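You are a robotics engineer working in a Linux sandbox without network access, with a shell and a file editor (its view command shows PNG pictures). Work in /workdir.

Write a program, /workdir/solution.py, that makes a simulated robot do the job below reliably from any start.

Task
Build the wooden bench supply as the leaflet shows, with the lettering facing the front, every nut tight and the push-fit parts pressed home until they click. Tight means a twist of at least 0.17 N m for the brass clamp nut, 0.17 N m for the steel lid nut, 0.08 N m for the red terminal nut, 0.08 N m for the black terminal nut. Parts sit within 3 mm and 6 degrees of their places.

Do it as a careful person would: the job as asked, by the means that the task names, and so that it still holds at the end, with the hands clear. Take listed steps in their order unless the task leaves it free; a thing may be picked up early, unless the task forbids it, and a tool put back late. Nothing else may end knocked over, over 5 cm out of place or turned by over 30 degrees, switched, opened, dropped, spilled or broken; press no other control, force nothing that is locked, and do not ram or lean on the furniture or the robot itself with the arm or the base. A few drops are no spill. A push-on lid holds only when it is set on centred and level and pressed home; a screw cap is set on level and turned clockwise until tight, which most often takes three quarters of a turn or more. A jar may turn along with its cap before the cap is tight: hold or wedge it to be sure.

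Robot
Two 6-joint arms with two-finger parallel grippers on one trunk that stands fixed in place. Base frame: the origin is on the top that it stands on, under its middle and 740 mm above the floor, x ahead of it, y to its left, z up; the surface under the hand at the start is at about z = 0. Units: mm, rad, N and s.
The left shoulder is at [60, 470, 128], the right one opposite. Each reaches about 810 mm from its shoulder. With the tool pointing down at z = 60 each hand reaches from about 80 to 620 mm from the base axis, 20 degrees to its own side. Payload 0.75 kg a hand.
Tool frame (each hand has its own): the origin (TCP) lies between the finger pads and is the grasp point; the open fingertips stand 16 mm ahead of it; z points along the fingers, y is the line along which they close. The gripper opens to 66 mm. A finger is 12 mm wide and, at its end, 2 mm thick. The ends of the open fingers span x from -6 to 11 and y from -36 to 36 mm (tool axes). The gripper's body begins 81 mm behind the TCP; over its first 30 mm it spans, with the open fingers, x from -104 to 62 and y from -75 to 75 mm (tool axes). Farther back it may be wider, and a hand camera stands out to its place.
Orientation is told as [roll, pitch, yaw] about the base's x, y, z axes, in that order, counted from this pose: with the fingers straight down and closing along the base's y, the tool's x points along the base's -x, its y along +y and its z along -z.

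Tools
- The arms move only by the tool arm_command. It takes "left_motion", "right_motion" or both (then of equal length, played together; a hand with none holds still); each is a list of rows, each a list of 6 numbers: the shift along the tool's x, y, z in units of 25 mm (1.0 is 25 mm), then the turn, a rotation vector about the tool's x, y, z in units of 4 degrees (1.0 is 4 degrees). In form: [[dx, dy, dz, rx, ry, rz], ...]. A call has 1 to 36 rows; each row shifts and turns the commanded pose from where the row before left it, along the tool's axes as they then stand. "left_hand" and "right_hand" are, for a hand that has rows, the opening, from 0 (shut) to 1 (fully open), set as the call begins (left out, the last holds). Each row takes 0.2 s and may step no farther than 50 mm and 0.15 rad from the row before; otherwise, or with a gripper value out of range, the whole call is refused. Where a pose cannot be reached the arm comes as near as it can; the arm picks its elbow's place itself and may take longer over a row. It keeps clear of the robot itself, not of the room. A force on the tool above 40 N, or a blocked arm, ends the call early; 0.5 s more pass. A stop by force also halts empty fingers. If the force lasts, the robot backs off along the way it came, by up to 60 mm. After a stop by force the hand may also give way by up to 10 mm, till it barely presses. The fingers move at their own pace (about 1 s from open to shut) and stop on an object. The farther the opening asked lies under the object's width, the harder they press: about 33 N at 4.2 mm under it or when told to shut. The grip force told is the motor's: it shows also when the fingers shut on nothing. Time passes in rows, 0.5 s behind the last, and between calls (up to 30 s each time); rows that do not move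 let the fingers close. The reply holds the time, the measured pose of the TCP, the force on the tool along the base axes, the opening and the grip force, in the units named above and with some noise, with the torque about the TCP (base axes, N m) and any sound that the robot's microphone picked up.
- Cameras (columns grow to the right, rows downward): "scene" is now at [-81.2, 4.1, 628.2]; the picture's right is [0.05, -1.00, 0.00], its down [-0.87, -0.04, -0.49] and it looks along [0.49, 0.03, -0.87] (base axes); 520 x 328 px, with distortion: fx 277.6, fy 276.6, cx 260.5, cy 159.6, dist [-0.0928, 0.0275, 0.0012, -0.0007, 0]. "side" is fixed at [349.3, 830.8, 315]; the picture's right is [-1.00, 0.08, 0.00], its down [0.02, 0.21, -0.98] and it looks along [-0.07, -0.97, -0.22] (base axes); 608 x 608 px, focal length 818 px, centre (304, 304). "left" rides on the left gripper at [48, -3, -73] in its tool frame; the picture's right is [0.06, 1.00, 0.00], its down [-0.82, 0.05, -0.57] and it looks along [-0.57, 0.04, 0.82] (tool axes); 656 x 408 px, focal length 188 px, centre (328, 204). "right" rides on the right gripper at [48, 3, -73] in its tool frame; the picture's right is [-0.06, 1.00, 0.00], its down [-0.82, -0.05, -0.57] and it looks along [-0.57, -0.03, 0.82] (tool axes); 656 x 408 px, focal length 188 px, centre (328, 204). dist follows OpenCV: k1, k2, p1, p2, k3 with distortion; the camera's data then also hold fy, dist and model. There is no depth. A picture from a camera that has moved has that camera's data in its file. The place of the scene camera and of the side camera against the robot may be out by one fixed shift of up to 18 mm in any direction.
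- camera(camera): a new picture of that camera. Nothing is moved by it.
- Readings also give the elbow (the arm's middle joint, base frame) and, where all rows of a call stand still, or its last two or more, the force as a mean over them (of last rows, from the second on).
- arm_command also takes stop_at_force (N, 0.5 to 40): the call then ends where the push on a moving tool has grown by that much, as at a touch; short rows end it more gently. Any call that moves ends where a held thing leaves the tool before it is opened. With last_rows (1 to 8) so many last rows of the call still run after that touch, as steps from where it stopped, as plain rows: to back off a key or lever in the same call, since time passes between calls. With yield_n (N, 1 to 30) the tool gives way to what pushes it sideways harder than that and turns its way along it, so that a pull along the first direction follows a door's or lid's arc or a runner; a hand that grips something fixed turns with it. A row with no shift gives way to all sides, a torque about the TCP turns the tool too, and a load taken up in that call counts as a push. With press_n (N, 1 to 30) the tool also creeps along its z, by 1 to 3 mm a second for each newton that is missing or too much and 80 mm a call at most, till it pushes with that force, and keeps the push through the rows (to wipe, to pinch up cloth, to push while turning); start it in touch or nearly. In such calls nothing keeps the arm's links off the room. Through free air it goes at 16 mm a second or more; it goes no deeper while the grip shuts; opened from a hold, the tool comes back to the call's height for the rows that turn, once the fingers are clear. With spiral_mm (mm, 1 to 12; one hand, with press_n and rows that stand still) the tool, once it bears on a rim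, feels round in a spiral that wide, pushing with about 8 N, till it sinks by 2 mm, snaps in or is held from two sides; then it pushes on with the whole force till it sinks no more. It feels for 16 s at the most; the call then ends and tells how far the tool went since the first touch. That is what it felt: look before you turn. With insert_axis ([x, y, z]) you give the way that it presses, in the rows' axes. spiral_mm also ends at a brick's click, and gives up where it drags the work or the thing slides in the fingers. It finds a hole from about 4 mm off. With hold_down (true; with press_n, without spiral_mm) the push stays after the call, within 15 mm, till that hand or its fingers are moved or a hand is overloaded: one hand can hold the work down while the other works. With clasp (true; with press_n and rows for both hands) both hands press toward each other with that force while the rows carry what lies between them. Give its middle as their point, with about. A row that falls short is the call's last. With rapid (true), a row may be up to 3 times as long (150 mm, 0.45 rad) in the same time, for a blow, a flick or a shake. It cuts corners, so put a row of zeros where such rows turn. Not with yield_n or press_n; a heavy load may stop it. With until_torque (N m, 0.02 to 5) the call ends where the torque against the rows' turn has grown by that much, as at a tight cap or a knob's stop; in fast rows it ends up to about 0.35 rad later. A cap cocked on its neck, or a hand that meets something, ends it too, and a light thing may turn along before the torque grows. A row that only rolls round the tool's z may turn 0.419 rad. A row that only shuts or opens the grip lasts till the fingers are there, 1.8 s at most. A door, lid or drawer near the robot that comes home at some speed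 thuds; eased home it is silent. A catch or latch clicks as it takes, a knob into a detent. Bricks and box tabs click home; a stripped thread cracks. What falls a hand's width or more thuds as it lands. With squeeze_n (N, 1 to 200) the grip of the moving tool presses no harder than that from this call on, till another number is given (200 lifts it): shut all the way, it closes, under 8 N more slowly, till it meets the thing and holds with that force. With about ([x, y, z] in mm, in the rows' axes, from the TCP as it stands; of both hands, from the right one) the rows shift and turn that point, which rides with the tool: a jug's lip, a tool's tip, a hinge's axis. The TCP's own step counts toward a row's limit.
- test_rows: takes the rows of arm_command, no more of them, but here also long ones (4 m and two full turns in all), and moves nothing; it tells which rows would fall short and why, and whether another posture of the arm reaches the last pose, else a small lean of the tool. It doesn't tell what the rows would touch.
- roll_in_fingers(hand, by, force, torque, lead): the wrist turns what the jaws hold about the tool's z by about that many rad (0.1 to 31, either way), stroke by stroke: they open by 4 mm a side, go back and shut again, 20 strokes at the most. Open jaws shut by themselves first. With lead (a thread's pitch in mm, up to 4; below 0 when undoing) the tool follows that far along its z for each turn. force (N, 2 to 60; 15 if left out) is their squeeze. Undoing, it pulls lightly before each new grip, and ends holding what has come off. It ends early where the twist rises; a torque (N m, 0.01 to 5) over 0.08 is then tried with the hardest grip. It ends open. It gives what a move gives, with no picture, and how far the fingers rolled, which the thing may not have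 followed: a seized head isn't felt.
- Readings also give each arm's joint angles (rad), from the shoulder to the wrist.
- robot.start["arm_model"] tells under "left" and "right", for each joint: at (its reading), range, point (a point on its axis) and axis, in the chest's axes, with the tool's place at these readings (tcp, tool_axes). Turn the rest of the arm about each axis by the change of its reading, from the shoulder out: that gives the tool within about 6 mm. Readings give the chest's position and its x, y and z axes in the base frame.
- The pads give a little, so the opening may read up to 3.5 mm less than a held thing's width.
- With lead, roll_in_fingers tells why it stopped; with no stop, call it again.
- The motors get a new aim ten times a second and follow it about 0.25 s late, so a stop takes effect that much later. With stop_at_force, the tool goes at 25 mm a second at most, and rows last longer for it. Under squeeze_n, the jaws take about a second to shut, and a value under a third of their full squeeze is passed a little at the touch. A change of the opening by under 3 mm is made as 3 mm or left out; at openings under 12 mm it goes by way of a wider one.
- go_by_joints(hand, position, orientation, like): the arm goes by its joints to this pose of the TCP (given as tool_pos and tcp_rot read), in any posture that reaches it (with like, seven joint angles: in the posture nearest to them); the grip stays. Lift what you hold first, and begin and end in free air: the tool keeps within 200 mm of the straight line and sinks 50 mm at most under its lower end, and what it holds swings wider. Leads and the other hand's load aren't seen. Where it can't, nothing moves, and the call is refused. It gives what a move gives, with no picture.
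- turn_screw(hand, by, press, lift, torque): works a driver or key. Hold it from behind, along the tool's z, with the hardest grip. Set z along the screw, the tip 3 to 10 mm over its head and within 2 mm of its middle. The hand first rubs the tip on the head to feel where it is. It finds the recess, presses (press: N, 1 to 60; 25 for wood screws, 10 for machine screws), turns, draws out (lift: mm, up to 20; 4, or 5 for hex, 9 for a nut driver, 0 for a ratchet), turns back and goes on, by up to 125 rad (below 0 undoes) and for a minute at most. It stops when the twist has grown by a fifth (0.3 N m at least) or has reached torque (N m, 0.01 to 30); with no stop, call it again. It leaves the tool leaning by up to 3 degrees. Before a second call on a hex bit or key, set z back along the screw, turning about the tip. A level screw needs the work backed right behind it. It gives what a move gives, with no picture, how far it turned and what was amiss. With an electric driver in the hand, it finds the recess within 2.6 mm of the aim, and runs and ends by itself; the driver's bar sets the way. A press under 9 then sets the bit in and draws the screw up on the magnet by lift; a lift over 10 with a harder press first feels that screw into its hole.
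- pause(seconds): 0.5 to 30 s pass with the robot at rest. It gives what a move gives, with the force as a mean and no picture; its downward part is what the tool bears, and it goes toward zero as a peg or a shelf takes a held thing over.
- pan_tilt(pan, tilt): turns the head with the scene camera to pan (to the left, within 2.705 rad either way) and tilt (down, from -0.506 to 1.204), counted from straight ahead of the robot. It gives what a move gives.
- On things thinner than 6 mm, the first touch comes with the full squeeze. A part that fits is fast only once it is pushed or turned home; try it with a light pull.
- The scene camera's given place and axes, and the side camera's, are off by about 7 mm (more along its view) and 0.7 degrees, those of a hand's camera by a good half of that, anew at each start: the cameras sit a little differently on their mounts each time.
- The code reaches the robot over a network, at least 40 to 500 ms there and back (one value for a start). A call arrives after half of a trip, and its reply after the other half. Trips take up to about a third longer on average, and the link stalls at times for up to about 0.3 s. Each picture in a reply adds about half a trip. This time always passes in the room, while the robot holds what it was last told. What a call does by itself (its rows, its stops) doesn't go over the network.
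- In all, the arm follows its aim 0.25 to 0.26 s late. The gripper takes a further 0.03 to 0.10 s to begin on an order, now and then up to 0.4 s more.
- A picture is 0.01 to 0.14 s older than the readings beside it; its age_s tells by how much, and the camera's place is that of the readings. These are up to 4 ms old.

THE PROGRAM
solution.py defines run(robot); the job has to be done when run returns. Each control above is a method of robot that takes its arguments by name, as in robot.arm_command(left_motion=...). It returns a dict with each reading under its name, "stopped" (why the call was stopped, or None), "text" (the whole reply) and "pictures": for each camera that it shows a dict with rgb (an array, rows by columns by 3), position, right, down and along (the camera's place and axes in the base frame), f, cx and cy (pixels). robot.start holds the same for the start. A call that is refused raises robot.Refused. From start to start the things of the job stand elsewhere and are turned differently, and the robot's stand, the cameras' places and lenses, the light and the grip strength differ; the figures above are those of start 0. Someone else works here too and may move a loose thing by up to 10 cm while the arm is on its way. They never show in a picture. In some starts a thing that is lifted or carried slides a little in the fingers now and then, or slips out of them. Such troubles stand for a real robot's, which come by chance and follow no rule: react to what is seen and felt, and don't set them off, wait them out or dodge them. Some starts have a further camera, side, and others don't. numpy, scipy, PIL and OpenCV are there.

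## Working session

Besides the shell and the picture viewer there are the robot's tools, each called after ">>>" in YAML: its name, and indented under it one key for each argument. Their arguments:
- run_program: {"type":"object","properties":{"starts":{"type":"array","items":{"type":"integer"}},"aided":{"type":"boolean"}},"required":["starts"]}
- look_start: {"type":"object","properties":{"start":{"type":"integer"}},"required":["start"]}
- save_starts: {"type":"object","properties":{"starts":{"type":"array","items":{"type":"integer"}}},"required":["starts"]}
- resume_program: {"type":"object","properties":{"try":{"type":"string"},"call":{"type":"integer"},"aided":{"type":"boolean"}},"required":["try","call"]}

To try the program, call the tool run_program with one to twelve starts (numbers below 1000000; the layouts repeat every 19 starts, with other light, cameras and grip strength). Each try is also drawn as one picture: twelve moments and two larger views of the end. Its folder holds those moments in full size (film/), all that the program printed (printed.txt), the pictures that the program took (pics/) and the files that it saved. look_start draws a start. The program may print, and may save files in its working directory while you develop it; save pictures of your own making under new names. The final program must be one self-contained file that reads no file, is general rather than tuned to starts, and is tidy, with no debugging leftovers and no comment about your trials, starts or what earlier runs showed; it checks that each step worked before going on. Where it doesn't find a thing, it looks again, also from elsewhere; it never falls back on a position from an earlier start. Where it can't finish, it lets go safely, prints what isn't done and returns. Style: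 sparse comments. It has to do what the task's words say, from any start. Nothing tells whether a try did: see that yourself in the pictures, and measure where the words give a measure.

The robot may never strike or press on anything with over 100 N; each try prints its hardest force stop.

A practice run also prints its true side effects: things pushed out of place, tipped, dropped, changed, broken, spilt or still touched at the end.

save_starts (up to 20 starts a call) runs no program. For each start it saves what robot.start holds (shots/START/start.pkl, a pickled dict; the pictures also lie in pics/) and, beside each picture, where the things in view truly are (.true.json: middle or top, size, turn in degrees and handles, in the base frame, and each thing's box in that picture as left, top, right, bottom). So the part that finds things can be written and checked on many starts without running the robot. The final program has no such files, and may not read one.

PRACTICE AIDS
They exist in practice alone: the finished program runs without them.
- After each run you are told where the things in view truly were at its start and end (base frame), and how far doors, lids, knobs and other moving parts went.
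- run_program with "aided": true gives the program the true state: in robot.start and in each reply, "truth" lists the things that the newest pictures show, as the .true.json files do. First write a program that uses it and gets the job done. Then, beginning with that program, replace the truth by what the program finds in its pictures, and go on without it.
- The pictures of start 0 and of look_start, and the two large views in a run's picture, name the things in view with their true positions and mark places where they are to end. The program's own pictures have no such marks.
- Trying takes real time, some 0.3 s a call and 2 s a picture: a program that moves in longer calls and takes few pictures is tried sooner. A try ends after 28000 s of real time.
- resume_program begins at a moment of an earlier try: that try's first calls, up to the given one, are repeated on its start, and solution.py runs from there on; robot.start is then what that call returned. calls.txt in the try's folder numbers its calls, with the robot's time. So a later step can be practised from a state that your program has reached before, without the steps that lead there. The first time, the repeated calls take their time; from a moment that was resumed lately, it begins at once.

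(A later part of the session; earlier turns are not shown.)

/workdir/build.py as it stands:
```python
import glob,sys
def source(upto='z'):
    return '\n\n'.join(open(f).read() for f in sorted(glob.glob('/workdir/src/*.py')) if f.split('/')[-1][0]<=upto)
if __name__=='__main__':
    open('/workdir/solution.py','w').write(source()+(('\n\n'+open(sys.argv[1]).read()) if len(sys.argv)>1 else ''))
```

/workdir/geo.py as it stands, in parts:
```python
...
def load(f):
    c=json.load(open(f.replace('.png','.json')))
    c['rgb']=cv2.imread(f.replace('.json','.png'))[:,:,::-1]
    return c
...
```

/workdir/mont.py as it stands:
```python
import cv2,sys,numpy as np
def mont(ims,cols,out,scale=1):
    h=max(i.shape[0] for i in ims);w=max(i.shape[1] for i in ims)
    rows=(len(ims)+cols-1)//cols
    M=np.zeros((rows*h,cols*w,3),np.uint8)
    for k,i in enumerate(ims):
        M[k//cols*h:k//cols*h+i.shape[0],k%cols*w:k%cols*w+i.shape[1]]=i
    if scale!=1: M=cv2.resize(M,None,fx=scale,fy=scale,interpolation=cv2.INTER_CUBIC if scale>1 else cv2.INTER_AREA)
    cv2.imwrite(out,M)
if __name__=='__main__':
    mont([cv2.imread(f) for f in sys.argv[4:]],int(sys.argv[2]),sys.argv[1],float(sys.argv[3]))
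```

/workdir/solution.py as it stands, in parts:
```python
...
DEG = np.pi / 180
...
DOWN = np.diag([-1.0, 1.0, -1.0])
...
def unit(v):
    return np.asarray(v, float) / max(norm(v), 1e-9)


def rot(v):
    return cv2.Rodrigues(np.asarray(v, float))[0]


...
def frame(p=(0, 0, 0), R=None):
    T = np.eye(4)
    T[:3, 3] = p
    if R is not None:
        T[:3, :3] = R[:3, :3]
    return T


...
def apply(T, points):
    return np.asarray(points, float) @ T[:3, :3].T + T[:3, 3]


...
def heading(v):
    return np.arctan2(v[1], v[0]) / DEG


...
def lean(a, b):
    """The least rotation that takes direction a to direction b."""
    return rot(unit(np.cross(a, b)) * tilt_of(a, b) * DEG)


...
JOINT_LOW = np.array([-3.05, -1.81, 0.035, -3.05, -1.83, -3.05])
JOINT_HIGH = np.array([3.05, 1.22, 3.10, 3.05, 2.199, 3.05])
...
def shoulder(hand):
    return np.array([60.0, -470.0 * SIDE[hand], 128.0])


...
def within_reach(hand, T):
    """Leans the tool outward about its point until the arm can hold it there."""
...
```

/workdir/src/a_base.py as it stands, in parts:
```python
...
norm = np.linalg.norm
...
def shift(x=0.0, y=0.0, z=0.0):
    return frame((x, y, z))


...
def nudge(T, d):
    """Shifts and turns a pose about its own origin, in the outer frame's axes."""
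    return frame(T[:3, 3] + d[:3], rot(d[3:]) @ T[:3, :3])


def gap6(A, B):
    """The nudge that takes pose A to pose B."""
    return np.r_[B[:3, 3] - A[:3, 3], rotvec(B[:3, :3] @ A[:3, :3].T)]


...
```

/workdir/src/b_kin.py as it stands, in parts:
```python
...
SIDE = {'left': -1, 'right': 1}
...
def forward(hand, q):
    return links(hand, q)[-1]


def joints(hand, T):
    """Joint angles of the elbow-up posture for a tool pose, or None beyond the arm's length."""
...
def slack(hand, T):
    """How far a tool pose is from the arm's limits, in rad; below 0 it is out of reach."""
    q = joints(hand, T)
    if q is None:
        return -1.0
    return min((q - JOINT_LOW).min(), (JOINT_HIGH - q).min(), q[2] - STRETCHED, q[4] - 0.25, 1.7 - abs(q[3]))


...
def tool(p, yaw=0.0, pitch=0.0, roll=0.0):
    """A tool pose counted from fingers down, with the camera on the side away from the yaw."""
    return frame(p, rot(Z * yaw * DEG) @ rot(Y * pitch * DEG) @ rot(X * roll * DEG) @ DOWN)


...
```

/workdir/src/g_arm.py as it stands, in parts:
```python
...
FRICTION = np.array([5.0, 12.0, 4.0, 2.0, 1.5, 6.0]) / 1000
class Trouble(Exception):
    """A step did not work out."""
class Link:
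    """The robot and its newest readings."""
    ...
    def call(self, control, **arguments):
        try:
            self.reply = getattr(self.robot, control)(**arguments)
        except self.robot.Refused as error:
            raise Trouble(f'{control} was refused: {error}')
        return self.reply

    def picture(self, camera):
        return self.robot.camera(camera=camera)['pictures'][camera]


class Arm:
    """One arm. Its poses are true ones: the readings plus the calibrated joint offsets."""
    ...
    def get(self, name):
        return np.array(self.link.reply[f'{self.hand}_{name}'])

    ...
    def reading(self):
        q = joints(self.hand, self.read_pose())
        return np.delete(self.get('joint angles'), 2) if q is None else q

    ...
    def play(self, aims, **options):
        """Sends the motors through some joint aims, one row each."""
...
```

>>> run_program:
  starts: [0]

```text
start 0: the program ran to its end; ended at 259 s after 170 calls; force stops 0; side effects: none; picture: runs/010_start0/film.png
truly, at the start (base frame, mm): plywood supply case middle [278.0, -5.0, 46.0], turned -94.0 degrees; ring transformer middle [138.0, 317.0, 15.0], turned -79.0 degrees; steel clamp disc middle [223.0, 221.0, 18.0], turned -90.0 degrees; green regulator board middle [450.0, 2.0, 17.0], turned 12.0 degrees; cream front panel middle [433.0, 193.0, 36.0], turned -90.0 degrees; black back panel middle [478.0, 193.0, 36.0], turned -90.0 degrees; plywood supply lid middle [360.0, -185.0, 17.0], turned -91.0 degrees; brass clamp nut middle [314.0, 103.0, 8.0], turned -92.0 degrees; blue smoothing capacitor middle [403.0, 278.0, 11.0], turned 75.0 degrees; finned heat sink middle [303.0, 274.0, 9.0], turned -49.0 degrees; steel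 lid nut middle [459.0, 71.0, 8.0], turned -81.0 degrees; steel lid nut middle [416.0, -30.0, 8.0], turned -125.0 degrees; black panel voltmeter middle [363.0, -355.0, 12.0], turned -114.0 degrees; red rocker switch middle [273.0, -322.0, 8.0], turned 151.0 degrees; blue charging outlet middle [154.0, -74.0, 8.0], turned -159.0 degrees; white voltage knob middle [150.0, -363.0, 9.0], turned 122.0 degrees
truly, at the end (base frame, mm): plywood supply case middle [278.0, -5.0, 46.0], turned -94.0 degrees; ring transformer middle [138.0, 317.0, 15.0], turned -79.0 degrees; steel clamp disc middle [223.0, 221.0, 18.0], turned -90.0 degrees; green regulator board middle [450.0, 2.0, 17.0], turned 12.0 degrees; cream front panel middle [433.0, 193.0, 36.0], turned -90.0 degrees; black back panel middle [478.0, 193.0, 36.0], turned -90.0 degrees; plywood supply lid middle [360.0, -185.0, 17.0], turned -91.0 degrees; brass clamp nut middle [314.0, 103.0, 8.0], turned -92.0 degrees; blue smoothing capacitor middle [403.0, 278.0, 11.0], turned 75.0 degrees; finned heat sink middle [303.0, 274.0, 9.0], turned -49.0 degrees; steel lid nut middle [459.0, 71.0, 8.0], turned -81.0 degrees; steel lid nut middle [416.0, -30.0, 8.0], turned -125.0 degrees; black panel voltmeter middle [363.0, -355.0, 12.0], turned -114.0 degrees; red rocker switch middle [273.0, -322.0, 8.0], turned 151.0 degrees; blue charging outlet middle [154.0, -74.0, 8.0], turned -159.0 degrees; white voltage knob middle [150.0, -363.0, 9.0], turned 122.0 degrees
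.1]
left 5 [-0.1 -0.6  4.3] [ 0.5  0.6 -1.3] [ 0.3  0.7 -1.4] [-1.4  0.3 -1.6] [-0.6 -0.1 -2. ] [-0.2  0.5 -0.4]
left 6 [ 0.5 -0.8  5.1] [-0.1  0.2 -0.7] [-1.3  0.5 -1.8] [ 0.3 -0.1 -1.6] [ 0.4 -0.3 -1.5] [ 0.  -0.3  0. ]
left 7 [-0.8 -1.9  4.2] [-0.9 -0.7 -0.6] [-1.  -0.6 -0.8] [-0.3  0.1 -1.9] [-0.3  0.2 -2. ] [ 0.3  0.1 -0.1]
left 8 [ 1.1 -0.5  3.5] [ 1.1 -0.  -0.6] [ 0.1  0.1 -0.8] [ 0.   0.1 -0.9] [-0.1  0.2 -1. ] [ 0.3 -0.2 -0.1]
left 9 [-0.2 -0.4  4.7] [-0.3 -0.6 -1.4] [-0.7  0.  -1.9] [-1.1  1.3 -2.8] [ 0.2 -0.9 -2.3] [-0.1 -0.  -0.1]
left 10 [ 1.1 -0.3  4.4] [ 0.5  0.8 -0.6] [-0.8  2.  -1.2] [ 0.6 -0.8 -0.6] [-0.4 -0.3 -0.6] [-0.1  0.3 -0.1]
left 11 [-0.8 -2.   3.6] [-1.2 -0.3 -1.1] [-1.2 -0.1 -2.4] [-0.8  0.1 -2.3] [ 1.8 -0.2 -2. ] [ 0.5 -0.5 -0.1]
left 12 [-0.3 -0.8  3.7] [1.9 0.3 0.4] [ 1.6  2.3 -0.9] [ 1.5 -0.2 -1.8] [-1.1  0.4 -2. ] [-0.   1.1 -0.1]
left 13 [-2.5 -1.4  4.1] [ 0.  -0.5  0.7] [ 1.3  1.6 -0.3] [ 0.2 -0.1 -1.2] [ 0.2 -0.1 -1.3] [-0.2  0.2  0. ]
right 0 [-0.6  2.1  3.1] [-0.1  1.1 -0. ] [-2.3 -1.  -2.1] [ 0.9  0.7 -2.4] [ 1.  -0.3 -2.7] [-0.2 -0.  -0.1]
right 1 [1.  0.5 2.9] [ 1.2  0.3 -0.3] [-0.1  0.1 -0.9] [-0.2  0.2 -1. ] [-0.2 -0.  -1.1] [-0.5  0.1  0.2]
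right 2 [ 1.9 -0.1  4.1] [ 0.3 -1.   0.2] [ 0.5 -0.4 -0.3] [-0.5  1.1 -1.4] [ 0.2 -0.1 -1.5] [-0.4  0.1  0.2]
right 3 [0.3 3.2 3.6] [-0.2 -0.1 -0.3] [-1.2  0.1 -0.3] [-0.1  0.2 -0.8] [ 0.4 -0.1 -1.2] [ 0.  -0.2  0.2]
right 4 [1.7 0.5 2.5] [ 0.4 -0.3 -0.2] [ 0.1 -0.3 -0.3] [-0.6 -0.  -0.6] [-0.3  0.3 -0.7] [ 0.1  0.1 -0. ]
right 5 [-1.7  2.3  5.4] [ 0.5 -0.6 -1.7] [-1.6 -0.8 -0.9] [ 0.4 -0.4 -0. ] [ 0.8  1.  -0. ] [ 0.1 -0.1 -0. ]
right 6 [-1.5  1.6  4.6] [-1.1  0.2 -1.2] [-0.3 -1.4 -1.2] [ 0.1 -0.5 -0.5] [0.9 0.7 0.2] [ 0.3 -0.1 -0.1]
right 7 [1.5 1.1 5. ] [ 0.5 -1.4 -0.3] [-0.6 -0.8 -2.3] [-0.7 -0.  -2.2] [ 0.3  1.9 -2.1] [0.4 0.1 0.1]
right 8 [-1.1  1.3  4.3] [-0.9  1.5 -1.6] [-2.1 -0.5 -2.6] [ 0.2 -0.6 -3.1] [-0.4  0.1 -2.8] [-0.2  0.1  0.1]
right 9 [-0.6  1.4  4.5] [-0.8  0.7 -2.2] [-0.4  0.5  1.8] [-0.7  0.3  2. ] [ 0.1 -0.4  2.4] [ 0.1 -0.8  0.1]
right 10 [0.8 0.8 1.6] [ 1.3 -0.9  1.6] [0.9 0.3 0.3] [-0.2 -0.9 -1.9] [-0.3 -0.9 -1.9] [-0.1  0.3 -0.2]
right 11 [-1.2  2.2  3. ] [-0.5  1.1 -0.3] [-1.6 -0.2 -0.6] [-0.2  0.9 -0.4] [-0.2  0.5 -0.4] [-0.1 -0.1 -0.3]
right 12 [1.3 0.5 3.6] [ 1.  -1.1 -0.2] [-0.3 -1.6 -1.7] [-0.2 -0.2 -1.8] [-0.3 -0.2 -1.9] [ 0.3  0.1 -0.1]
right 13 [0.1 0.7 4.4] [ 0.7 -0.6  0.2] [-0.5 -2.1 -2.6] [-0.7  0.6 -3.2] [ 0.2  0.4 -2.8] [-0.1  0.2 -0. ]
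```

```bash
cd /workdir && cat > t.py <<'E'
from dev import *
np.set_printoptions(precision=1,suppress=True,linewidth=200,formatter={'float':lambda x:'%5.1f'%x})
L=pickle.load(open('runs/010_start0/log.pkl','rb'))
for i,l in enumerate(L):
    if l[1] not in (3,5,9,10,11,12): continue
    if l[2]=='in': print(l[0],l[1],'q',l[6],'lag',(l[3]-l[4])*1000,'drag',l[5])
    else: print('    daim',(l[3]-L[i-1][3])*1000,'dq',(l[4]-L[i-1][4])*1000,'lag',(l[3]-l[4])*1000)
E
python3 t.py
```

```text
left 3 q [  0.9   0.2   1.7   0.2   1.6   0.6] lag [ -3.0  13.4   2.1  -0.9   2.4  -5.8] drag [ -1.0   1.0   1.0  -0.4  -1.0  -1.0]
    daim [  0.0  13.4   0.0   0.0   5.4  -5.8] dq [  0.0  19.5   0.4  -1.2   5.1  -4.7] lag [ -3.0   7.3   1.7   0.4   2.8  -6.8]
    daim [  0.0 -30.1   0.0   0.0  -5.6   0.0] dq [ -0.1 -13.6   1.7   0.2  -7.4  -0.9] lag [ -2.9  -9.2  -0.0   0.1   4.6  -6.0]
    daim [  0.0   0.0   0.0  -6.1   6.3  16.5] dq [ -0.9  -1.9  -0.0  -6.4   9.5   5.8] lag [ -2.0  -7.4   0.0   0.5   1.4   4.7]
    daim [  0.0   0.0   0.0   7.0  -8.9   0.0] dq [  1.2   0.8  -1.0   3.4 -10.3   1.3] lag [ -3.2  -8.1   1.0   4.1   2.8   3.4]
left 5 q [  0.4   0.1   1.8  -0.0   1.3   0.6] lag [  2.8  11.4   0.4  -8.7   1.4  10.7] drag [ -1.0   1.0   1.0  -1.0  -1.0   1.0]
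    daim [  0.0  11.4   0.0  -8.7   0.0  10.7] dq [ -0.1  14.0   1.5  -6.7  -1.1  13.6] lag [  3.0   8.7  -1.1 -10.7   2.6   7.7]
    daim [  0.0   0.0   0.0   0.0   5.6   0.0] dq [ -0.6   0.5  -0.2   1.1   1.5  -0.9] lag [  3.6   8.3  -0.9 -11.8   6.7   8.6]
    daim [  0.0   0.0   0.0   7.7   0.0 -19.5] dq [  0.2  -0.2   1.0   5.2   5.6 -10.2] lag [  3.4   8.5  -1.9  -9.2   1.1  -0.7]
    daim [  0.0   0.0   0.0  -5.8  -9.8   0.0] dq [  0.5   1.2  -0.2  -0.7  -4.1  -4.3] lag [  2.9   7.2  -1.7 -14.2  -4.6   3.6]
left 9 q [  0.5   0.1   1.8   0.5   1.3   1.4] lag [ -0.1  11.9  -0.1  -2.3   0.7  -3.8] drag [ -1.0   1.0   1.0   1.0  -1.0  -1.0]
    daim [  0.0  11.9   0.0  -6.3   0.0   0.0] dq [  0.8  14.3   2.0  -0.0  -2.6  -5.3] lag [ -0.9   9.5  -2.2  -8.5   3.3   1.6]
    daim [  0.0   0.0   0.0  -2.2   6.3   0.0] dq [ -0.9  -0.6   2.6  -0.0  -0.2  -4.4] lag [ -0.0  10.1  -4.8 -10.7   9.8   5.9]
    daim [  0.0   0.0   0.0  -1.0  -6.1   0.0] dq [ -0.1   1.7  -0.7  -6.3   4.9  -0.5] lag [  0.0   8.4  -4.1  -5.4  -1.2   6.4]
    daim [  0.0   0.0   0.0   9.3  -7.0   0.0] dq [  1.0   0.6  -1.1   7.0  -8.7   0.9] lag [ -1.0   7.8  -3.0  -3.2   0.5   5.5]
left 10 q [  0.9  -0.0   1.9  -0.0   1.3  -0.2] lag [  1.6   8.7   4.9   0.6  -1.2  -8.7] drag [  1.0   1.0   1.0  -1.0  -1.0  -1.0]
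    daim [  0.0   8.7   4.9   0.0   0.0  -8.7] dq [ -0.1   6.8   9.0  -1.0  -5.9  -8.8] lag [  1.7  10.5   0.8   1.6   4.7  -8.5]
    daim [  0.0   0.0 -12.1   0.0   7.7   0.0] dq [ -0.2   2.3  -0.7   1.7  10.0  -2.6] lag [  1.8   8.1 -10.7  -0.1   2.4  -5.9]
    daim [  0.0   0.0   0.0   7.2 -13.1   0.0] dq [  0.3   1.1  -3.4   2.9 -10.4  -1.5] lag [  1.5   7.0  -7.2   4.3  -0.3  -4.4]
    daim [  0.0   0.0   0.0   0.0   8.2   0.0] dq [  0.1  -0.3   0.4   2.2   4.5  -0.4] lag [  1.4   7.4  -7.7   2.1   3.5  -4.0]
left 11 q [  0.9  -0.0   2.0  -0.4   1.3   1.9] lag [ -3.1  13.1  -0.8  -4.6   6.2   4.1] drag [ -1.0   1.0   1.0  -1.0  -1.0   1.0]
    daim [  0.0  13.1   0.0  -4.6   9.2   4.1] dq [  0.5  16.5  -0.4  -4.5   9.7   5.1] lag [ -3.6   9.7  -0.4  -4.8   5.6   3.1]
    daim [  0.0   0.0   0.0   0.0  -6.6   0.0] dq [  0.4   2.9   1.6  -1.5  -1.3   0.4] lag [ -4.0   6.7  -2.0  -3.2   0.4   2.7]
    daim [  0.0   0.0   0.0  -5.9  -2.9   5.9] dq [ -0.8   0.5  -0.7  -1.0   0.3   2.3] lag [ -3.3   6.3  -1.4  -8.2  -2.8   6.3]
    daim [  0.0   0.0   0.0  -3.5  -2.6   0.0] dq [ -0.0   0.9  -0.5 -10.5  -7.7   4.8] lag [ -3.2   5.3  -0.9  -1.2   2.3   1.5]
left 12 q [  1.3   0.4   1.4  -0.2   1.7   2.5] lag [ -4.8   7.1   2.0   7.6   0.7  -3.6] drag [  1.0   1.0   1.0   1.0  -1.0   1.0]
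    daim [-14.8   7.1   0.0   7.6   0.0   0.0] dq [ -8.5   4.2   4.5   5.6  -4.3   2.1] lag [-11.2  10.0  -2.5   9.5   5.0  -5.7]
    daim [  0.0   0.0   0.0   0.0   8.0 -17.7] dq [ -1.9   2.8   1.9   2.9   7.8 -15.5] lag [ -9.3   7.2  -4.4   6.6   5.2  -7.9]
    daim [  0.0   0.0   0.0  10.7 -12.9   0.0] dq [ -0.3   0.7  -0.9   4.6 -11.6   1.0] lag [ -9.0   6.5  -3.6  12.8   3.9  -8.9]
    daim [  0.0   0.0   0.0   6.9   5.8   0.0] dq [  0.3   0.6  -0.5  11.5   6.6  -1.4] lag [ -9.2   6.0  -3.0   8.2   3.0  -7.5]
right 3 q [  0.5   0.4   1.4   0.0   1.8   0.0] lag [ -2.5   3.0  10.5  -8.9  -3.0   0.3] drag [ -1.0   1.0   1.0   0.8  -1.0  -1.0]
    daim [  0.0   0.0  10.5 -12.6  -3.0   0.0] dq [ -1.1   1.7  13.1 -11.4  -5.6  -1.0] lag [ -1.4   1.3   7.9 -10.1  -0.3   1.3]
    daim [  0.0   0.0   0.0   6.5   5.6   0.0] dq [  0.6  -0.6   1.8   2.4   1.8   1.1] lag [ -2.0   1.9   6.1  -6.0   3.5   0.3]
    daim [  0.0   0.0   0.0  -7.7  -8.1   0.0] dq [ -0.1   1.8  -1.9  -2.2  -2.8  -0.6] lag [ -1.8   0.1   8.0 -11.5  -1.7   0.9]
    daim [  0.0   0.0   0.0  -1.3   0.0   0.0] dq [ -1.1  -0.1   1.0  -0.5  -2.8  -1.1] lag [ -0.7   0.2   7.0 -12.3   1.1   2.0]
right 5 q [  0.9   0.4   1.3   0.0   1.4   1.5] lag [ -4.5   8.4   4.8  -3.3  -1.5   4.7] drag [ -1.0   1.0   1.0   1.0  -1.0   1.0]
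    daim [ -4.5   8.4   4.8  -7.3   0.0   4.7] dq [ -3.7   7.0  12.8  -9.2 -10.7   4.6] lag [ -5.2   9.8  -3.2  -1.5   9.2   4.8]
    daim [  0.0   0.0 -16.0   9.8  12.2   0.0] dq [ -1.0   3.0  -7.4   9.9  16.5  -0.4] lag [ -4.3   6.9 -11.8  -1.6   4.9   5.2]
    daim [  0.0   0.0   0.0  -7.7 -11.0   0.0] dq [ -0.1   0.4  -3.6  -6.4  -3.4   0.8] lag [ -4.2   6.5  -8.2  -2.9  -2.7   4.4]
    daim [  0.0   0.0   0.0   6.9   0.0   0.0] dq [  0.1   0.7  -1.1   2.6  -5.4  -0.3] lag [ -4.3   5.8  -7.1   1.4   2.7   4.6]
right 9 q [  0.6   0.3   1.6   0.5   1.3   1.5] lag [ -1.9   8.2   2.5  -3.6  -0.5  -0.8] drag [ -1.0   1.0   1.0   1.0  -1.0  -1.0]
    daim [  0.0   8.2   0.0  -7.6   0.0   0.0] dq [  0.6  12.4   3.9  -3.7  -2.1  -1.8] lag [ -2.5   4.1  -1.4  -7.5   1.6   1.1]
    daim [  0.0 -28.1   0.0   0.0   0.0   0.0] dq [ -0.5 -10.0   0.5  -0.9  -2.2  -0.7] lag [ -2.0 -14.0  -1.9  -6.6   3.8   1.8]
    daim [  0.0   0.0   0.0  -3.6   0.0   0.0] dq [  0.0  -1.3   1.2  -0.0   0.1   0.1] lag [ -2.1 -12.7  -3.1 -10.2   3.7   1.7]
    daim [  0.0   0.0   0.0  -3.5  -2.3   0.0] dq [  0.1  -2.7   0.8  -5.9  -3.2   0.5] lag [ -2.2 -10.0  -3.9  -7.8   4.6   1.2]
right 10 q [  0.9   0.6   1.0  -0.3   1.7   2.2] lag [  2.6   1.1   5.4  -5.9   0.7   5.8] drag [  1.0   0.7   1.0   1.0  -1.0   1.0]
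    daim [  0.0   0.0   5.4  -9.9   0.0   5.8] dq [  0.3   1.4   0.1  -8.7   5.4   4.8] lag [  2.2  -0.3  10.7  -7.0  -4.7   6.8]
    daim [  0.0   0.0   5.3   6.8  -4.7   0.0] dq [  0.1  -0.4   3.5   5.8  -7.2   1.9] lag [  2.2   0.1  12.6  -6.0  -2.1   4.9]
    daim [  0.0   0.0   0.0   2.5   6.8   0.0] dq [  0.1   0.3   7.9   0.3   0.2   0.5] lag [  2.1  -0.2   4.7  -3.7   4.5   4.5]
    daim [  0.0   0.0   0.0   2.1  -7.4   0.0] dq [  0.2  -0.3   0.5   0.0  -0.2   0.2] lag [  1.9   0.0   4.2  -1.7  -2.8   4.3]
right 11 q [  0.7   0.0   1.8   0.0   1.3   1.1] lag [ -3.7   8.1   0.4  -6.1   2.0  -4.0] drag [ -1.0   1.0   1.0   1.0  -1.0  -1.0]
    daim [  0.0   8.1   0.0 -10.1   0.0   0.0] dq [  0.2   5.5   4.7  -7.2  -6.0  -4.6] lag [ -3.9  10.8  -4.3  -9.1   8.0   0.6]
    daim [  0.0   0.0 -12.3   0.0  11.0   0.0] dq [ -0.5   3.4  -3.3  -0.7  13.2  -2.3] lag [ -3.3   7.3 -13.3  -8.3   5.7   2.9]
    daim [  0.0   0.0   0.0  -4.4  -9.7  20.2] dq [ -0.0   0.3  -1.1  -0.0  -7.2   7.0] lag [ -3.3   7.0 -12.2 -12.8   3.2  16.1]
    daim [  0.0   0.0   0.0  -4.4   5.2   0.0] dq [ -0.3   0.3  -0.4  -1.0   1.8   5.0] lag [ -3.0   6.7 -11.8 -16.2   6.6  11.1]
right 12 q [  0.9  -0.1   2.0   0.0   1.3   0.6] lag [  3.6   7.8   4.3  -2.4   0.5  -5.5] drag [  1.0   1.0   1.0   1.0  -1.0  -1.0]
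    daim [  0.0   7.8   4.3  -6.4   0.0  -5.5] dq [  0.3   5.3   7.6  -4.8  -3.8 -12.1] lag [  3.2  10.3   0.9  -4.1   4.2   1.2]
    daim [  0.0   0.0   0.0   6.3   7.2  18.7] dq [  0.4   0.3   4.9   2.9  -1.1  13.4] lag [  2.9   9.9  -4.0  -0.7  12.6   6.5]
    daim [  0.0   0.0   0.0   4.0 -10.0 -23.1] dq [  0.4   1.4  -1.1   3.8  -3.9  -8.8] lag [  2.5   8.5  -2.9  -0.5   6.5  -7.7]
    daim [  0.0   0.0   0.0   0.0  -1.3   0.0] dq [  0.3  -0.1   0.5  -0.0  -0.4   0.3] lag [  2.2   8.6  -3.3  -0.5   5.5  -8.0]
```

```bash
cd /workdir && cat > e1.py <<'E'
np.set_printoptions(precision=1,suppress=True,linewidth=170,formatter={'float':lambda x:'%5.1f'%x})
import pickle
def rows_to(a,q1,step=35):
    A,B=forward(a.hand,a.aim),forward(a.hand,q1)
    n=int(max(1,np.ceil(norm(gap6(A,B)[:3])/step*1.15),np.ceil(norm(gap6(A,B)[3:])/.11),np.ceil(np.abs(q1-a.aim).max()/.1)))
    return [a.aim+(q1-a.aim)*t for t in np.arange(1,n+1)/n]
def run(robot):
    L=Link(robot);rng=np.random.default_rng(1);log=[]
    a=Arm(L,'left');h='left';L.call('pause',seconds=20)
    A=[];C=[]
    for i in range(12):
        L.call('pause',seconds=.5);A.append(np.r_[a.get('tool_pos')*10,a.get('tcp_rot')*1000,a.get('joint angles')*1000,a.get('ft_force'),a.get('wrist_torque')*100]);
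        c=robot.camera(camera='left');p=c['pictures']['left'];C.append(np.r_[np.array(p['position'])*10,np.array(p['right'])*1000,np.array(p['along'])*1000])
    print(np.std(A,0),np.std(C,0),[k for k in c],{k:v for k,v in p.items() if k!='rgb'},a.get('tool_pos'),a.get('tcp_rot'),a.get('joint angles'))
    for h in('left',):
        a=Arm(L,h);s=-SIDE[h]
        for k in range(10):
            while 1:
                T=tool((rng.uniform(150,400),s*rng.uniform(60,330),rng.uniform(130,150)),rng.uniform(-90,90),0)
                if slack(h,T)>.05:break
            up=joints(h,shift(z=40)@T);q=joints(h,T)
            if up is None: continue
            a.play(rows_to(a,up));a.play(rows_to(a,q,10)+[q]);o=[gap6(T,a.pose)[:3]]
            for it in range(4):
                if it: a.aim0=joints(h,nudge(forward(h,a.aim),np.r_[gap6(a.pose,T)[:3],0,0,0]))
                else: a.aim0=a.aim
                D=FRICTION*np.array([1,0,1,1,1,1])*2.5
                a.play([a.aim0+D*f for f in (1,1,-.8,-.8,.6,.6,-.45,-.45,.3,.3,0)]);o.append(gap6(T,a.pose)[:3])
            L.call('pause',seconds=3);o.append(gap6(T,a.pose)[:3])
            print(k,*o)
E
python3 build.py e1.py
```

```text
(no output)
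```

>>> run_program:
  starts: [0]

```text
start 0: the program ran to its end; ended at 239 s after 95 calls; force stops 0; side effects: none; picture: runs/011_start0/film.png
truly, at the start (base frame, mm): plywood supply case middle [278.0, -5.0, 46.0], turned -94.0 degrees; ring transformer middle [138.0, 317.0, 15.0], turned -79.0 degrees; steel clamp disc middle [223.0, 221.0, 18.0], turned -90.0 degrees; green regulator board middle [450.0, 2.0, 17.0], turned 12.0 degrees; cream front panel middle [433.0, 193.0, 36.0], turned -90.0 degrees; black back panel middle [478.0, 193.0, 36.0], turned -90.0 degrees; plywood supply lid middle [360.0, -185.0, 17.0], turned -91.0 degrees; brass clamp nut middle [314.0, 103.0, 8.0], turned -92.0 degrees; blue smoothing capacitor middle [403.0, 278.0, 11.0], turned 75.0 degrees; finned heat sink middle [303.0, 274.0, 9.0], turned -49.0 degrees; steel lid nut middle [459.0, 71.0, 8.0], turned -81.0 degrees; steel lid nut middle [416.0, -30.0, 8.0], turned -125.0 degrees; black panel voltmeter middle [363.0, -355.0, 12.0], turned -114.0 degrees; red rocker switch middle [273.0, -322.0, 8.0], turned 151.0 degrees; blue charging outlet middle [154.0, -74.0, 8.0], turned -159.0 degrees; white voltage knob middle [150.0, -363.0, 9.0], turned 122.0 degrees
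truly, at the end (base frame, mm): plywood supply case middle [278.0, -5.0, 46.0], turned -94.0 degrees; ring transformer middle [138.0, 317.0, 15.0], turned -79.0 degrees; steel clamp disc middle [223.0, 221.0, 18.0], turned -90.0 degrees; green regulator board middle [450.0, 2.0, 17.0], turned 12.0 degrees; cream front panel middle [433.0, 193.0, 36.0], turned -90.0 degrees; black back panel middle [478.0, 193.0, 36.0], turned -90.0 degrees; plywood supply lid middle [360.0, -185.0, 17.0], turned -91.0 degrees; brass clamp nut middle [314.0, 103.0, 8.0], turned -92.0 degrees; blue smoothing capacitor middle [403.0, 278.0, 11.0], turned 75.0 degrees; finned heat sink middle [303.0, 274.0, 9.0], turned -49.0 degrees; steel lid nut middle [459.0, 71.0, 8.0], turned -81.0 degrees; steel lid nut middle [416.0, -30.0, 8.0], turned -125.0 degrees; black panel voltmeter middle [363.0, -355.0, 12.0], turned -114.0 degrees; red rocker switch middle [273.0, -322.0, 8.0], turned 151.0 degrees; blue charging outlet middle [154.0, -74.0, 8.0], turned -159.0 degrees; white voltage knob middle [150.0, -363.0, 9.0], turned 122.0 degrees
[  0.7   0.6   0.7   0.0   0.0   0.0   0.7   0.0   0.0   0.9   0.0   0.0   0.0   0.3   0.7   0.4   1.7   1.6   2.1] [  0.7   0.4   0.7   0.1   0.0   0.0   0.1   0.0   0.1] ['stopped', 'text', 'taken', 'pictures'] {'position': array([287.1, 112.3, 331.2]), 'right': array([ -0.1,   1.0,   0.0]), 'down': array([  0.8,   0.0,   0.6]), 'along': array([  0.6,   0.0,  -0.8]), 'f': 188.2, 'cx': 328.0, 'cy': 204.0, 'age_s': 0.033} [333.9 115.7 257.6] [  0.0   0.0  -0.0] [  0.9   0.4   0.0   1.0  -0.0   1.8   0.9]
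0 [ -0.7  -1.8   2.7] [ -2.0   0.2   0.0] [ -0.1   0.2  -0.1] [  1.6  -0.1   0.4] [ -1.4  -0.6  -1.4] [ -1.4  -0.6  -1.4]
1 [  1.5   0.9   4.9] [ -0.9   1.7   1.7] [  0.4  -1.3  -0.7] [ -0.1  -0.2  -1.3] [ -0.3  -0.2  -1.1] [ -0.2  -0.2  -0.9]
2 [  0.7  -0.0   4.9] [ -0.3   0.2   1.9] [ -0.3  -1.6   0.7] [ -0.3   1.6  -3.2] [  0.8   0.6   2.0] [  0.6  -0.1   1.6]
3 [ -0.8  -1.7   3.5] [ -0.8   0.2   1.0] [ -0.9   0.1   0.2] [  0.9  -0.3  -0.1] [ -0.4  -0.8  -0.1] [ -0.3  -0.8  -0.1]
4 [  1.3  -1.3   4.7] [ -0.4   0.2   1.5] [  0.7  -0.0   0.5] [ -1.0  -0.4   0.5] [  0.3  -0.0  -1.0] [  0.4  -0.1  -1.0]
5 [ -0.6  -1.7   5.9] [ -0.6  -0.7   2.8] [  0.8   0.3  -0.5] [ -0.5  -0.5  -0.6] [ -1.0   0.8  -1.3] [ -0.8   0.6  -1.0]
6 [ -0.1  -2.5   4.8] [ -1.5  -0.4   0.6] [  0.1  -0.4   0.4] [  1.1   0.5   0.8] [  0.2  -0.2  -2.1] [  0.3  -0.3  -2.0]
7 [  0.8  -1.5   2.7] [ -1.4  -0.8  -0.2] [  1.1   0.5   0.4] [ -0.5  -1.3   0.5] [ -0.6   2.2  -1.1] [  0.1   1.3  -1.2]
8 [  0.5  -2.7   4.4] [ -1.1  -0.0   1.1] [  0.6  -0.4  -0.4] [ -0.1  -0.5  -0.9] [  0.6  -0.4   0.4] [  0.6  -0.3   0.3]
9 [  1.8  -1.3   5.0] [  0.2  -0.3   1.8] [ -0.3   0.6  -0.3] [ -0.5  -0.1   0.5] [  1.1  -0.7   0.0] [  1.1  -0.8   0.1]
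```

```bash
cd /workdir && head -5 runs/011_start0/printed.txt
```

```text
[  0.7   0.6   0.7   0.0   0.0   0.0   0.7   0.0   0.0   0.9   0.0   0.0   0.0   0.3   0.7   0.4   1.7   1.6   2.1] [  0.7   0.4   0.7   0.1   0.0   0.0   0.1   0.0   0.1] ['stopped', 'text', 'taken', 'pictures'] {'position': array([287.1, 112.3, 331.2]), 'right': array([ -0.1,   1.0,   0.0]), 'down': array([  0.8,   0.0,   0.6]), 'along': array([  0.6,   0.0,  -0.8]), 'f': 188.2, 'cx': 328.0, 'cy': 204.0, 'age_s': 0.033} [333.9 115.7 257.6] [  0.0   0.0  -0.0] [  0.9   0.4   0.0   1.0  -0.0   1.8   0.9]
0 [ -0.7  -1.8   2.7] [ -2.0   0.2   0.0] [ -0.1   0.2  -0.1] [  1.6  -0.1   0.4] [ -1.4  -0.6  -1.4] [ -1.4  -0.6  -1.4]
1 [  1.5   0.9   4.9] [ -0.9   1.7   1.7] [  0.4  -1.3  -0.7] [ -0.1  -0.2  -1.3] [ -0.3  -0.2  -1.1] [ -0.2  -0.2  -0.9]
2 [  0.7  -0.0   4.9] [ -0.3   0.2   1.9] [ -0.3  -1.6   0.7] [ -0.3   1.6  -3.2] [  0.8   0.6   2.0] [  0.6  -0.1   1.6]
3 [ -0.8  -1.7   3.5] [ -0.8   0.2   1.0] [ -0.9   0.1   0.2] [  0.9  -0.3  -0.1] [ -0.4  -0.8  -0.1] [ -0.3  -0.8  -0.1]
```

```bash
cd /workdir && df -h . | tail -1; rm -f runs/007_start*/shots.pkl.bak; cat >> src/g_arm.py <<'E'

    def rows_to(self, start, goal, pace):
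        """Joint aims from start to goal, in steps of at most pace mm at the tool."""
        count = 1
        while True:
            aims = np.linspace(start, goal, count + 1)
            poses = [forward(self.hand, q) for q in aims]
            steps = np.array([gap6(A, B) for A, B in zip(poses, poses[1:])])
            excess = max(norm(steps[:, :3], axis=1).max() / pace, norm(steps[:, 3:], axis=1).max() / 0.14,
                         np.abs(aims[1] - aims[0]).max() / 0.16)
            if excess <= 1:
                return list(aims[1:])
            count = int(np.ceil(count * excess))

    def move(self, *poses, pace=40.0, **options):
        """Goes through poses by the joints, and rests on the last."""
        aims, last = [], self.aim
        for T in poses:
            if slack(self.hand, T) < -0.2:
                raise Trouble(f'the {self.hand} arm cannot reach {T[:3, 3].round()}')
            goal = np.clip(joints(self.hand, T) - self.offsets, JOINT_LOW + 0.02, JOINT_HIGH - 0.02)
            aims += self.rows_to(last, goal, pace)
            last = goal
        done = self.play(aims + [last], **options)
        self.aim = self.reading() + np.clip(self.aim - self.reading(), -LAG, LAG)
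        return done

    def grip(self, gap, **options):
        self.play([self.aim], **{f'{self.hand}_hand': float(np.clip(gap / 66, 0, 1))}, **options)
        return float(self.get('finger_gap'))
E
sed -i 's/^FRICTION = .*/&\nLAG = FRICTION + 0.008/' src/g_arm.py
cat > e2.py <<'E'
np.set_printoptions(precision=1,suppress=True,linewidth=170)
import pickle
EYE=unit([-.35,0,.94])
def eye_pose(hand,target,distance,lean_out,lean_side,turn):
    yaw=heading(np.asarray(target)-shoulder(hand))
    R=rot(Z*yaw*DEG)@rot(-Y*lean_out*DEG)@rot(X*lean_side*DEG)@rot(Z*turn*DEG)@DOWN@lean(EYE,Z)
    return frame(target-R@(EYE*distance+[48,0,-73]),R)
def run(robot):
    L=Link(robot);S=[]
    tr={t['name']:t for t in robot.start['truth']}
    c=np.array(tr['plywood supply case']['centre'],float);c[2]=30
    def shot(a,tag):
        p=L.picture(a.hand if a else 'scene');p=dict(p,rgb=cv2.imencode('.png',p['rgb'])[1])
        S.append(dict(tag=tag,h=a and a.hand,pic=p,r={k:v for k,v in L.reply.items() if k not in('pictures','truth')}))
    A={h:Arm(L,h) for h in SIDE}
    home=lambda h:tool((200,-SIDE[h]*400,230),SIDE[h]*40)
    for h,a in A.items(): a.move(home(h))
    L.call('pan_tilt',pan=0.0,tilt=1.0);shot(None,'scene')
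    for h,a in A.items():
        s=SIDE[h]
        for g in(12,38,66): a.grip(g);shot(a,'gap')
        for d,o,sd,t in[(280,25,0,0),(230,15,0,-70),(250,35,20,-110),(260,40,-20,-40),(210,5,0,20),(260,45,15,50),(240,15,-20,100),(230,25,20,130),(220,30,-15,0)]:
            T=within_reach(h,eye_pose(h,c,d,o,s*sd,s*t))
            if slack(h,T)<.05 or T[2,3]<125: print('skip',h,d,o,sd,t,T[:3,3],slack(h,T));continue
            a.move(T);shot(a,'case')
        for x,y,yaw in[(150,60,0),(300,60,0),(430,60,0),(430,220,0),(430,380,0),(290,380,0),(290,220,0),(150,220,0),(200,330,90),(160,160,150)]:
            T=within_reach(h,tool((x,-s*y,165),s*yaw,-10))
            if slack(h,T)<.05: print('skip',h,x,y,slack(h,T));continue
            a.move(T);shot(a,'survey')
        a.move(home(h))
    pickle.dump((S,robot.start['truth']),open('shots.pkl','wb'))
E
python3 build.py e2.py; python3 - <<'E'
exec(open('/workdir/solution.py').read())
for c in [(278,-5,30),(355,-65,30),(190,-75,30),(355,52,30)]:
  for h in SIDE:
    s=SIDE[h];o_=[]
    for d,o,sd,t in[(280,25,0,0),(230,15,0,-70),(250,35,20,-110),(260,40,-20,-40),(210,5,0,20),(260,45,15,50),(240,15,-20,100),(230,25,20,130),(220,30,-15,0)]:
        T=within_reach(h,eye_pose(h,np.array(c,float),d,o,s*sd,s*t))
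        pts=apply(T,[(0,36,17),(0,-36,17),(62,0,-73),(-110,30,-100),(-110,-30,-100),(0,80,-78),(0,-80,-78)])
        o_.append('%d/%.2f'%(pts[:,2].min(),slack(h,T)))
    print(c,h,*o_)
for x,y,yaw in[(150,60,0),(300,60,0),(430,60,0),(430,220,0),(430,380,0),(290,380,0),(290,220,0),(150,220,0),(200,330,90),(160,160,150)]:
    print(slack('left',within_reach('left',tool((x,y,165),-yaw,-10))),end=' ')
print(slack('left',tool((200,400,230),-40)))
E
```

```text
/dev/vda        252G  2.0G   80G   3% /
(278, -5, 30) left 197/0.63 146/0.63 113/0.61 145/0.67 136/0.05 131/0.41 143/0.75 120/0.29 128/0.79
(278, -5, 30) right 197/0.67 146/0.68 113/0.61 145/0.67 136/0.08 131/0.41 143/0.76 120/0.28 128/0.84
(355, -65, 30) left 198/0.06 144/0.00 113/0.63 145/0.76 132/0.02 131/0.47 143/0.12 120/0.37 128/0.18
(355, -65, 30) right 197/0.69 146/0.75 113/0.61 145/0.66 137/0.08 131/0.41 143/0.76 120/0.28 128/0.90
(190, -75, 30) left 197/0.39 146/0.38 113/0.61 145/0.70 134/0.01 131/0.43 143/0.53 120/0.31 128/0.58
(190, -75, 30) right 197/0.77 146/0.88 113/0.65 145/0.68 138/0.48 131/0.46 143/0.78 120/0.30 128/0.96
(355, 52, 30) left 197/0.68 146/0.69 113/0.61 145/0.67 136/0.02 131/0.41 143/0.76 120/0.28 128/0.85
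(355, 52, 30) right 197/0.02 145/0.06 113/0.62 145/0.74 132/0.07 131/0.46 143/0.23 120/0.35 128/0.29
0.8117973484781971 0.7093882513695108 0.19668375216727718 0.9150372078802574 0.9265287266021258 0.8643945276206693 0.9721594990122877 0.8980221170304883 0.7669251318102215 0.8811430583367323 0.5255054460748454
```

```bash
cd /workdir && sed -i 's/(250,35,20,-110)/(275,35,20,-110)/; s/(210,5,0,20)/(215,10,0,20)/; s/(230,25,20,130)/(250,25,20,130)/; s/(220,30,-15,0)/(230,30,-15,0)/; s/slack(h,T)<.05/slack(h,T)<0/' e2.py && python3 build.py e2.py
```

```text
(no output)
```

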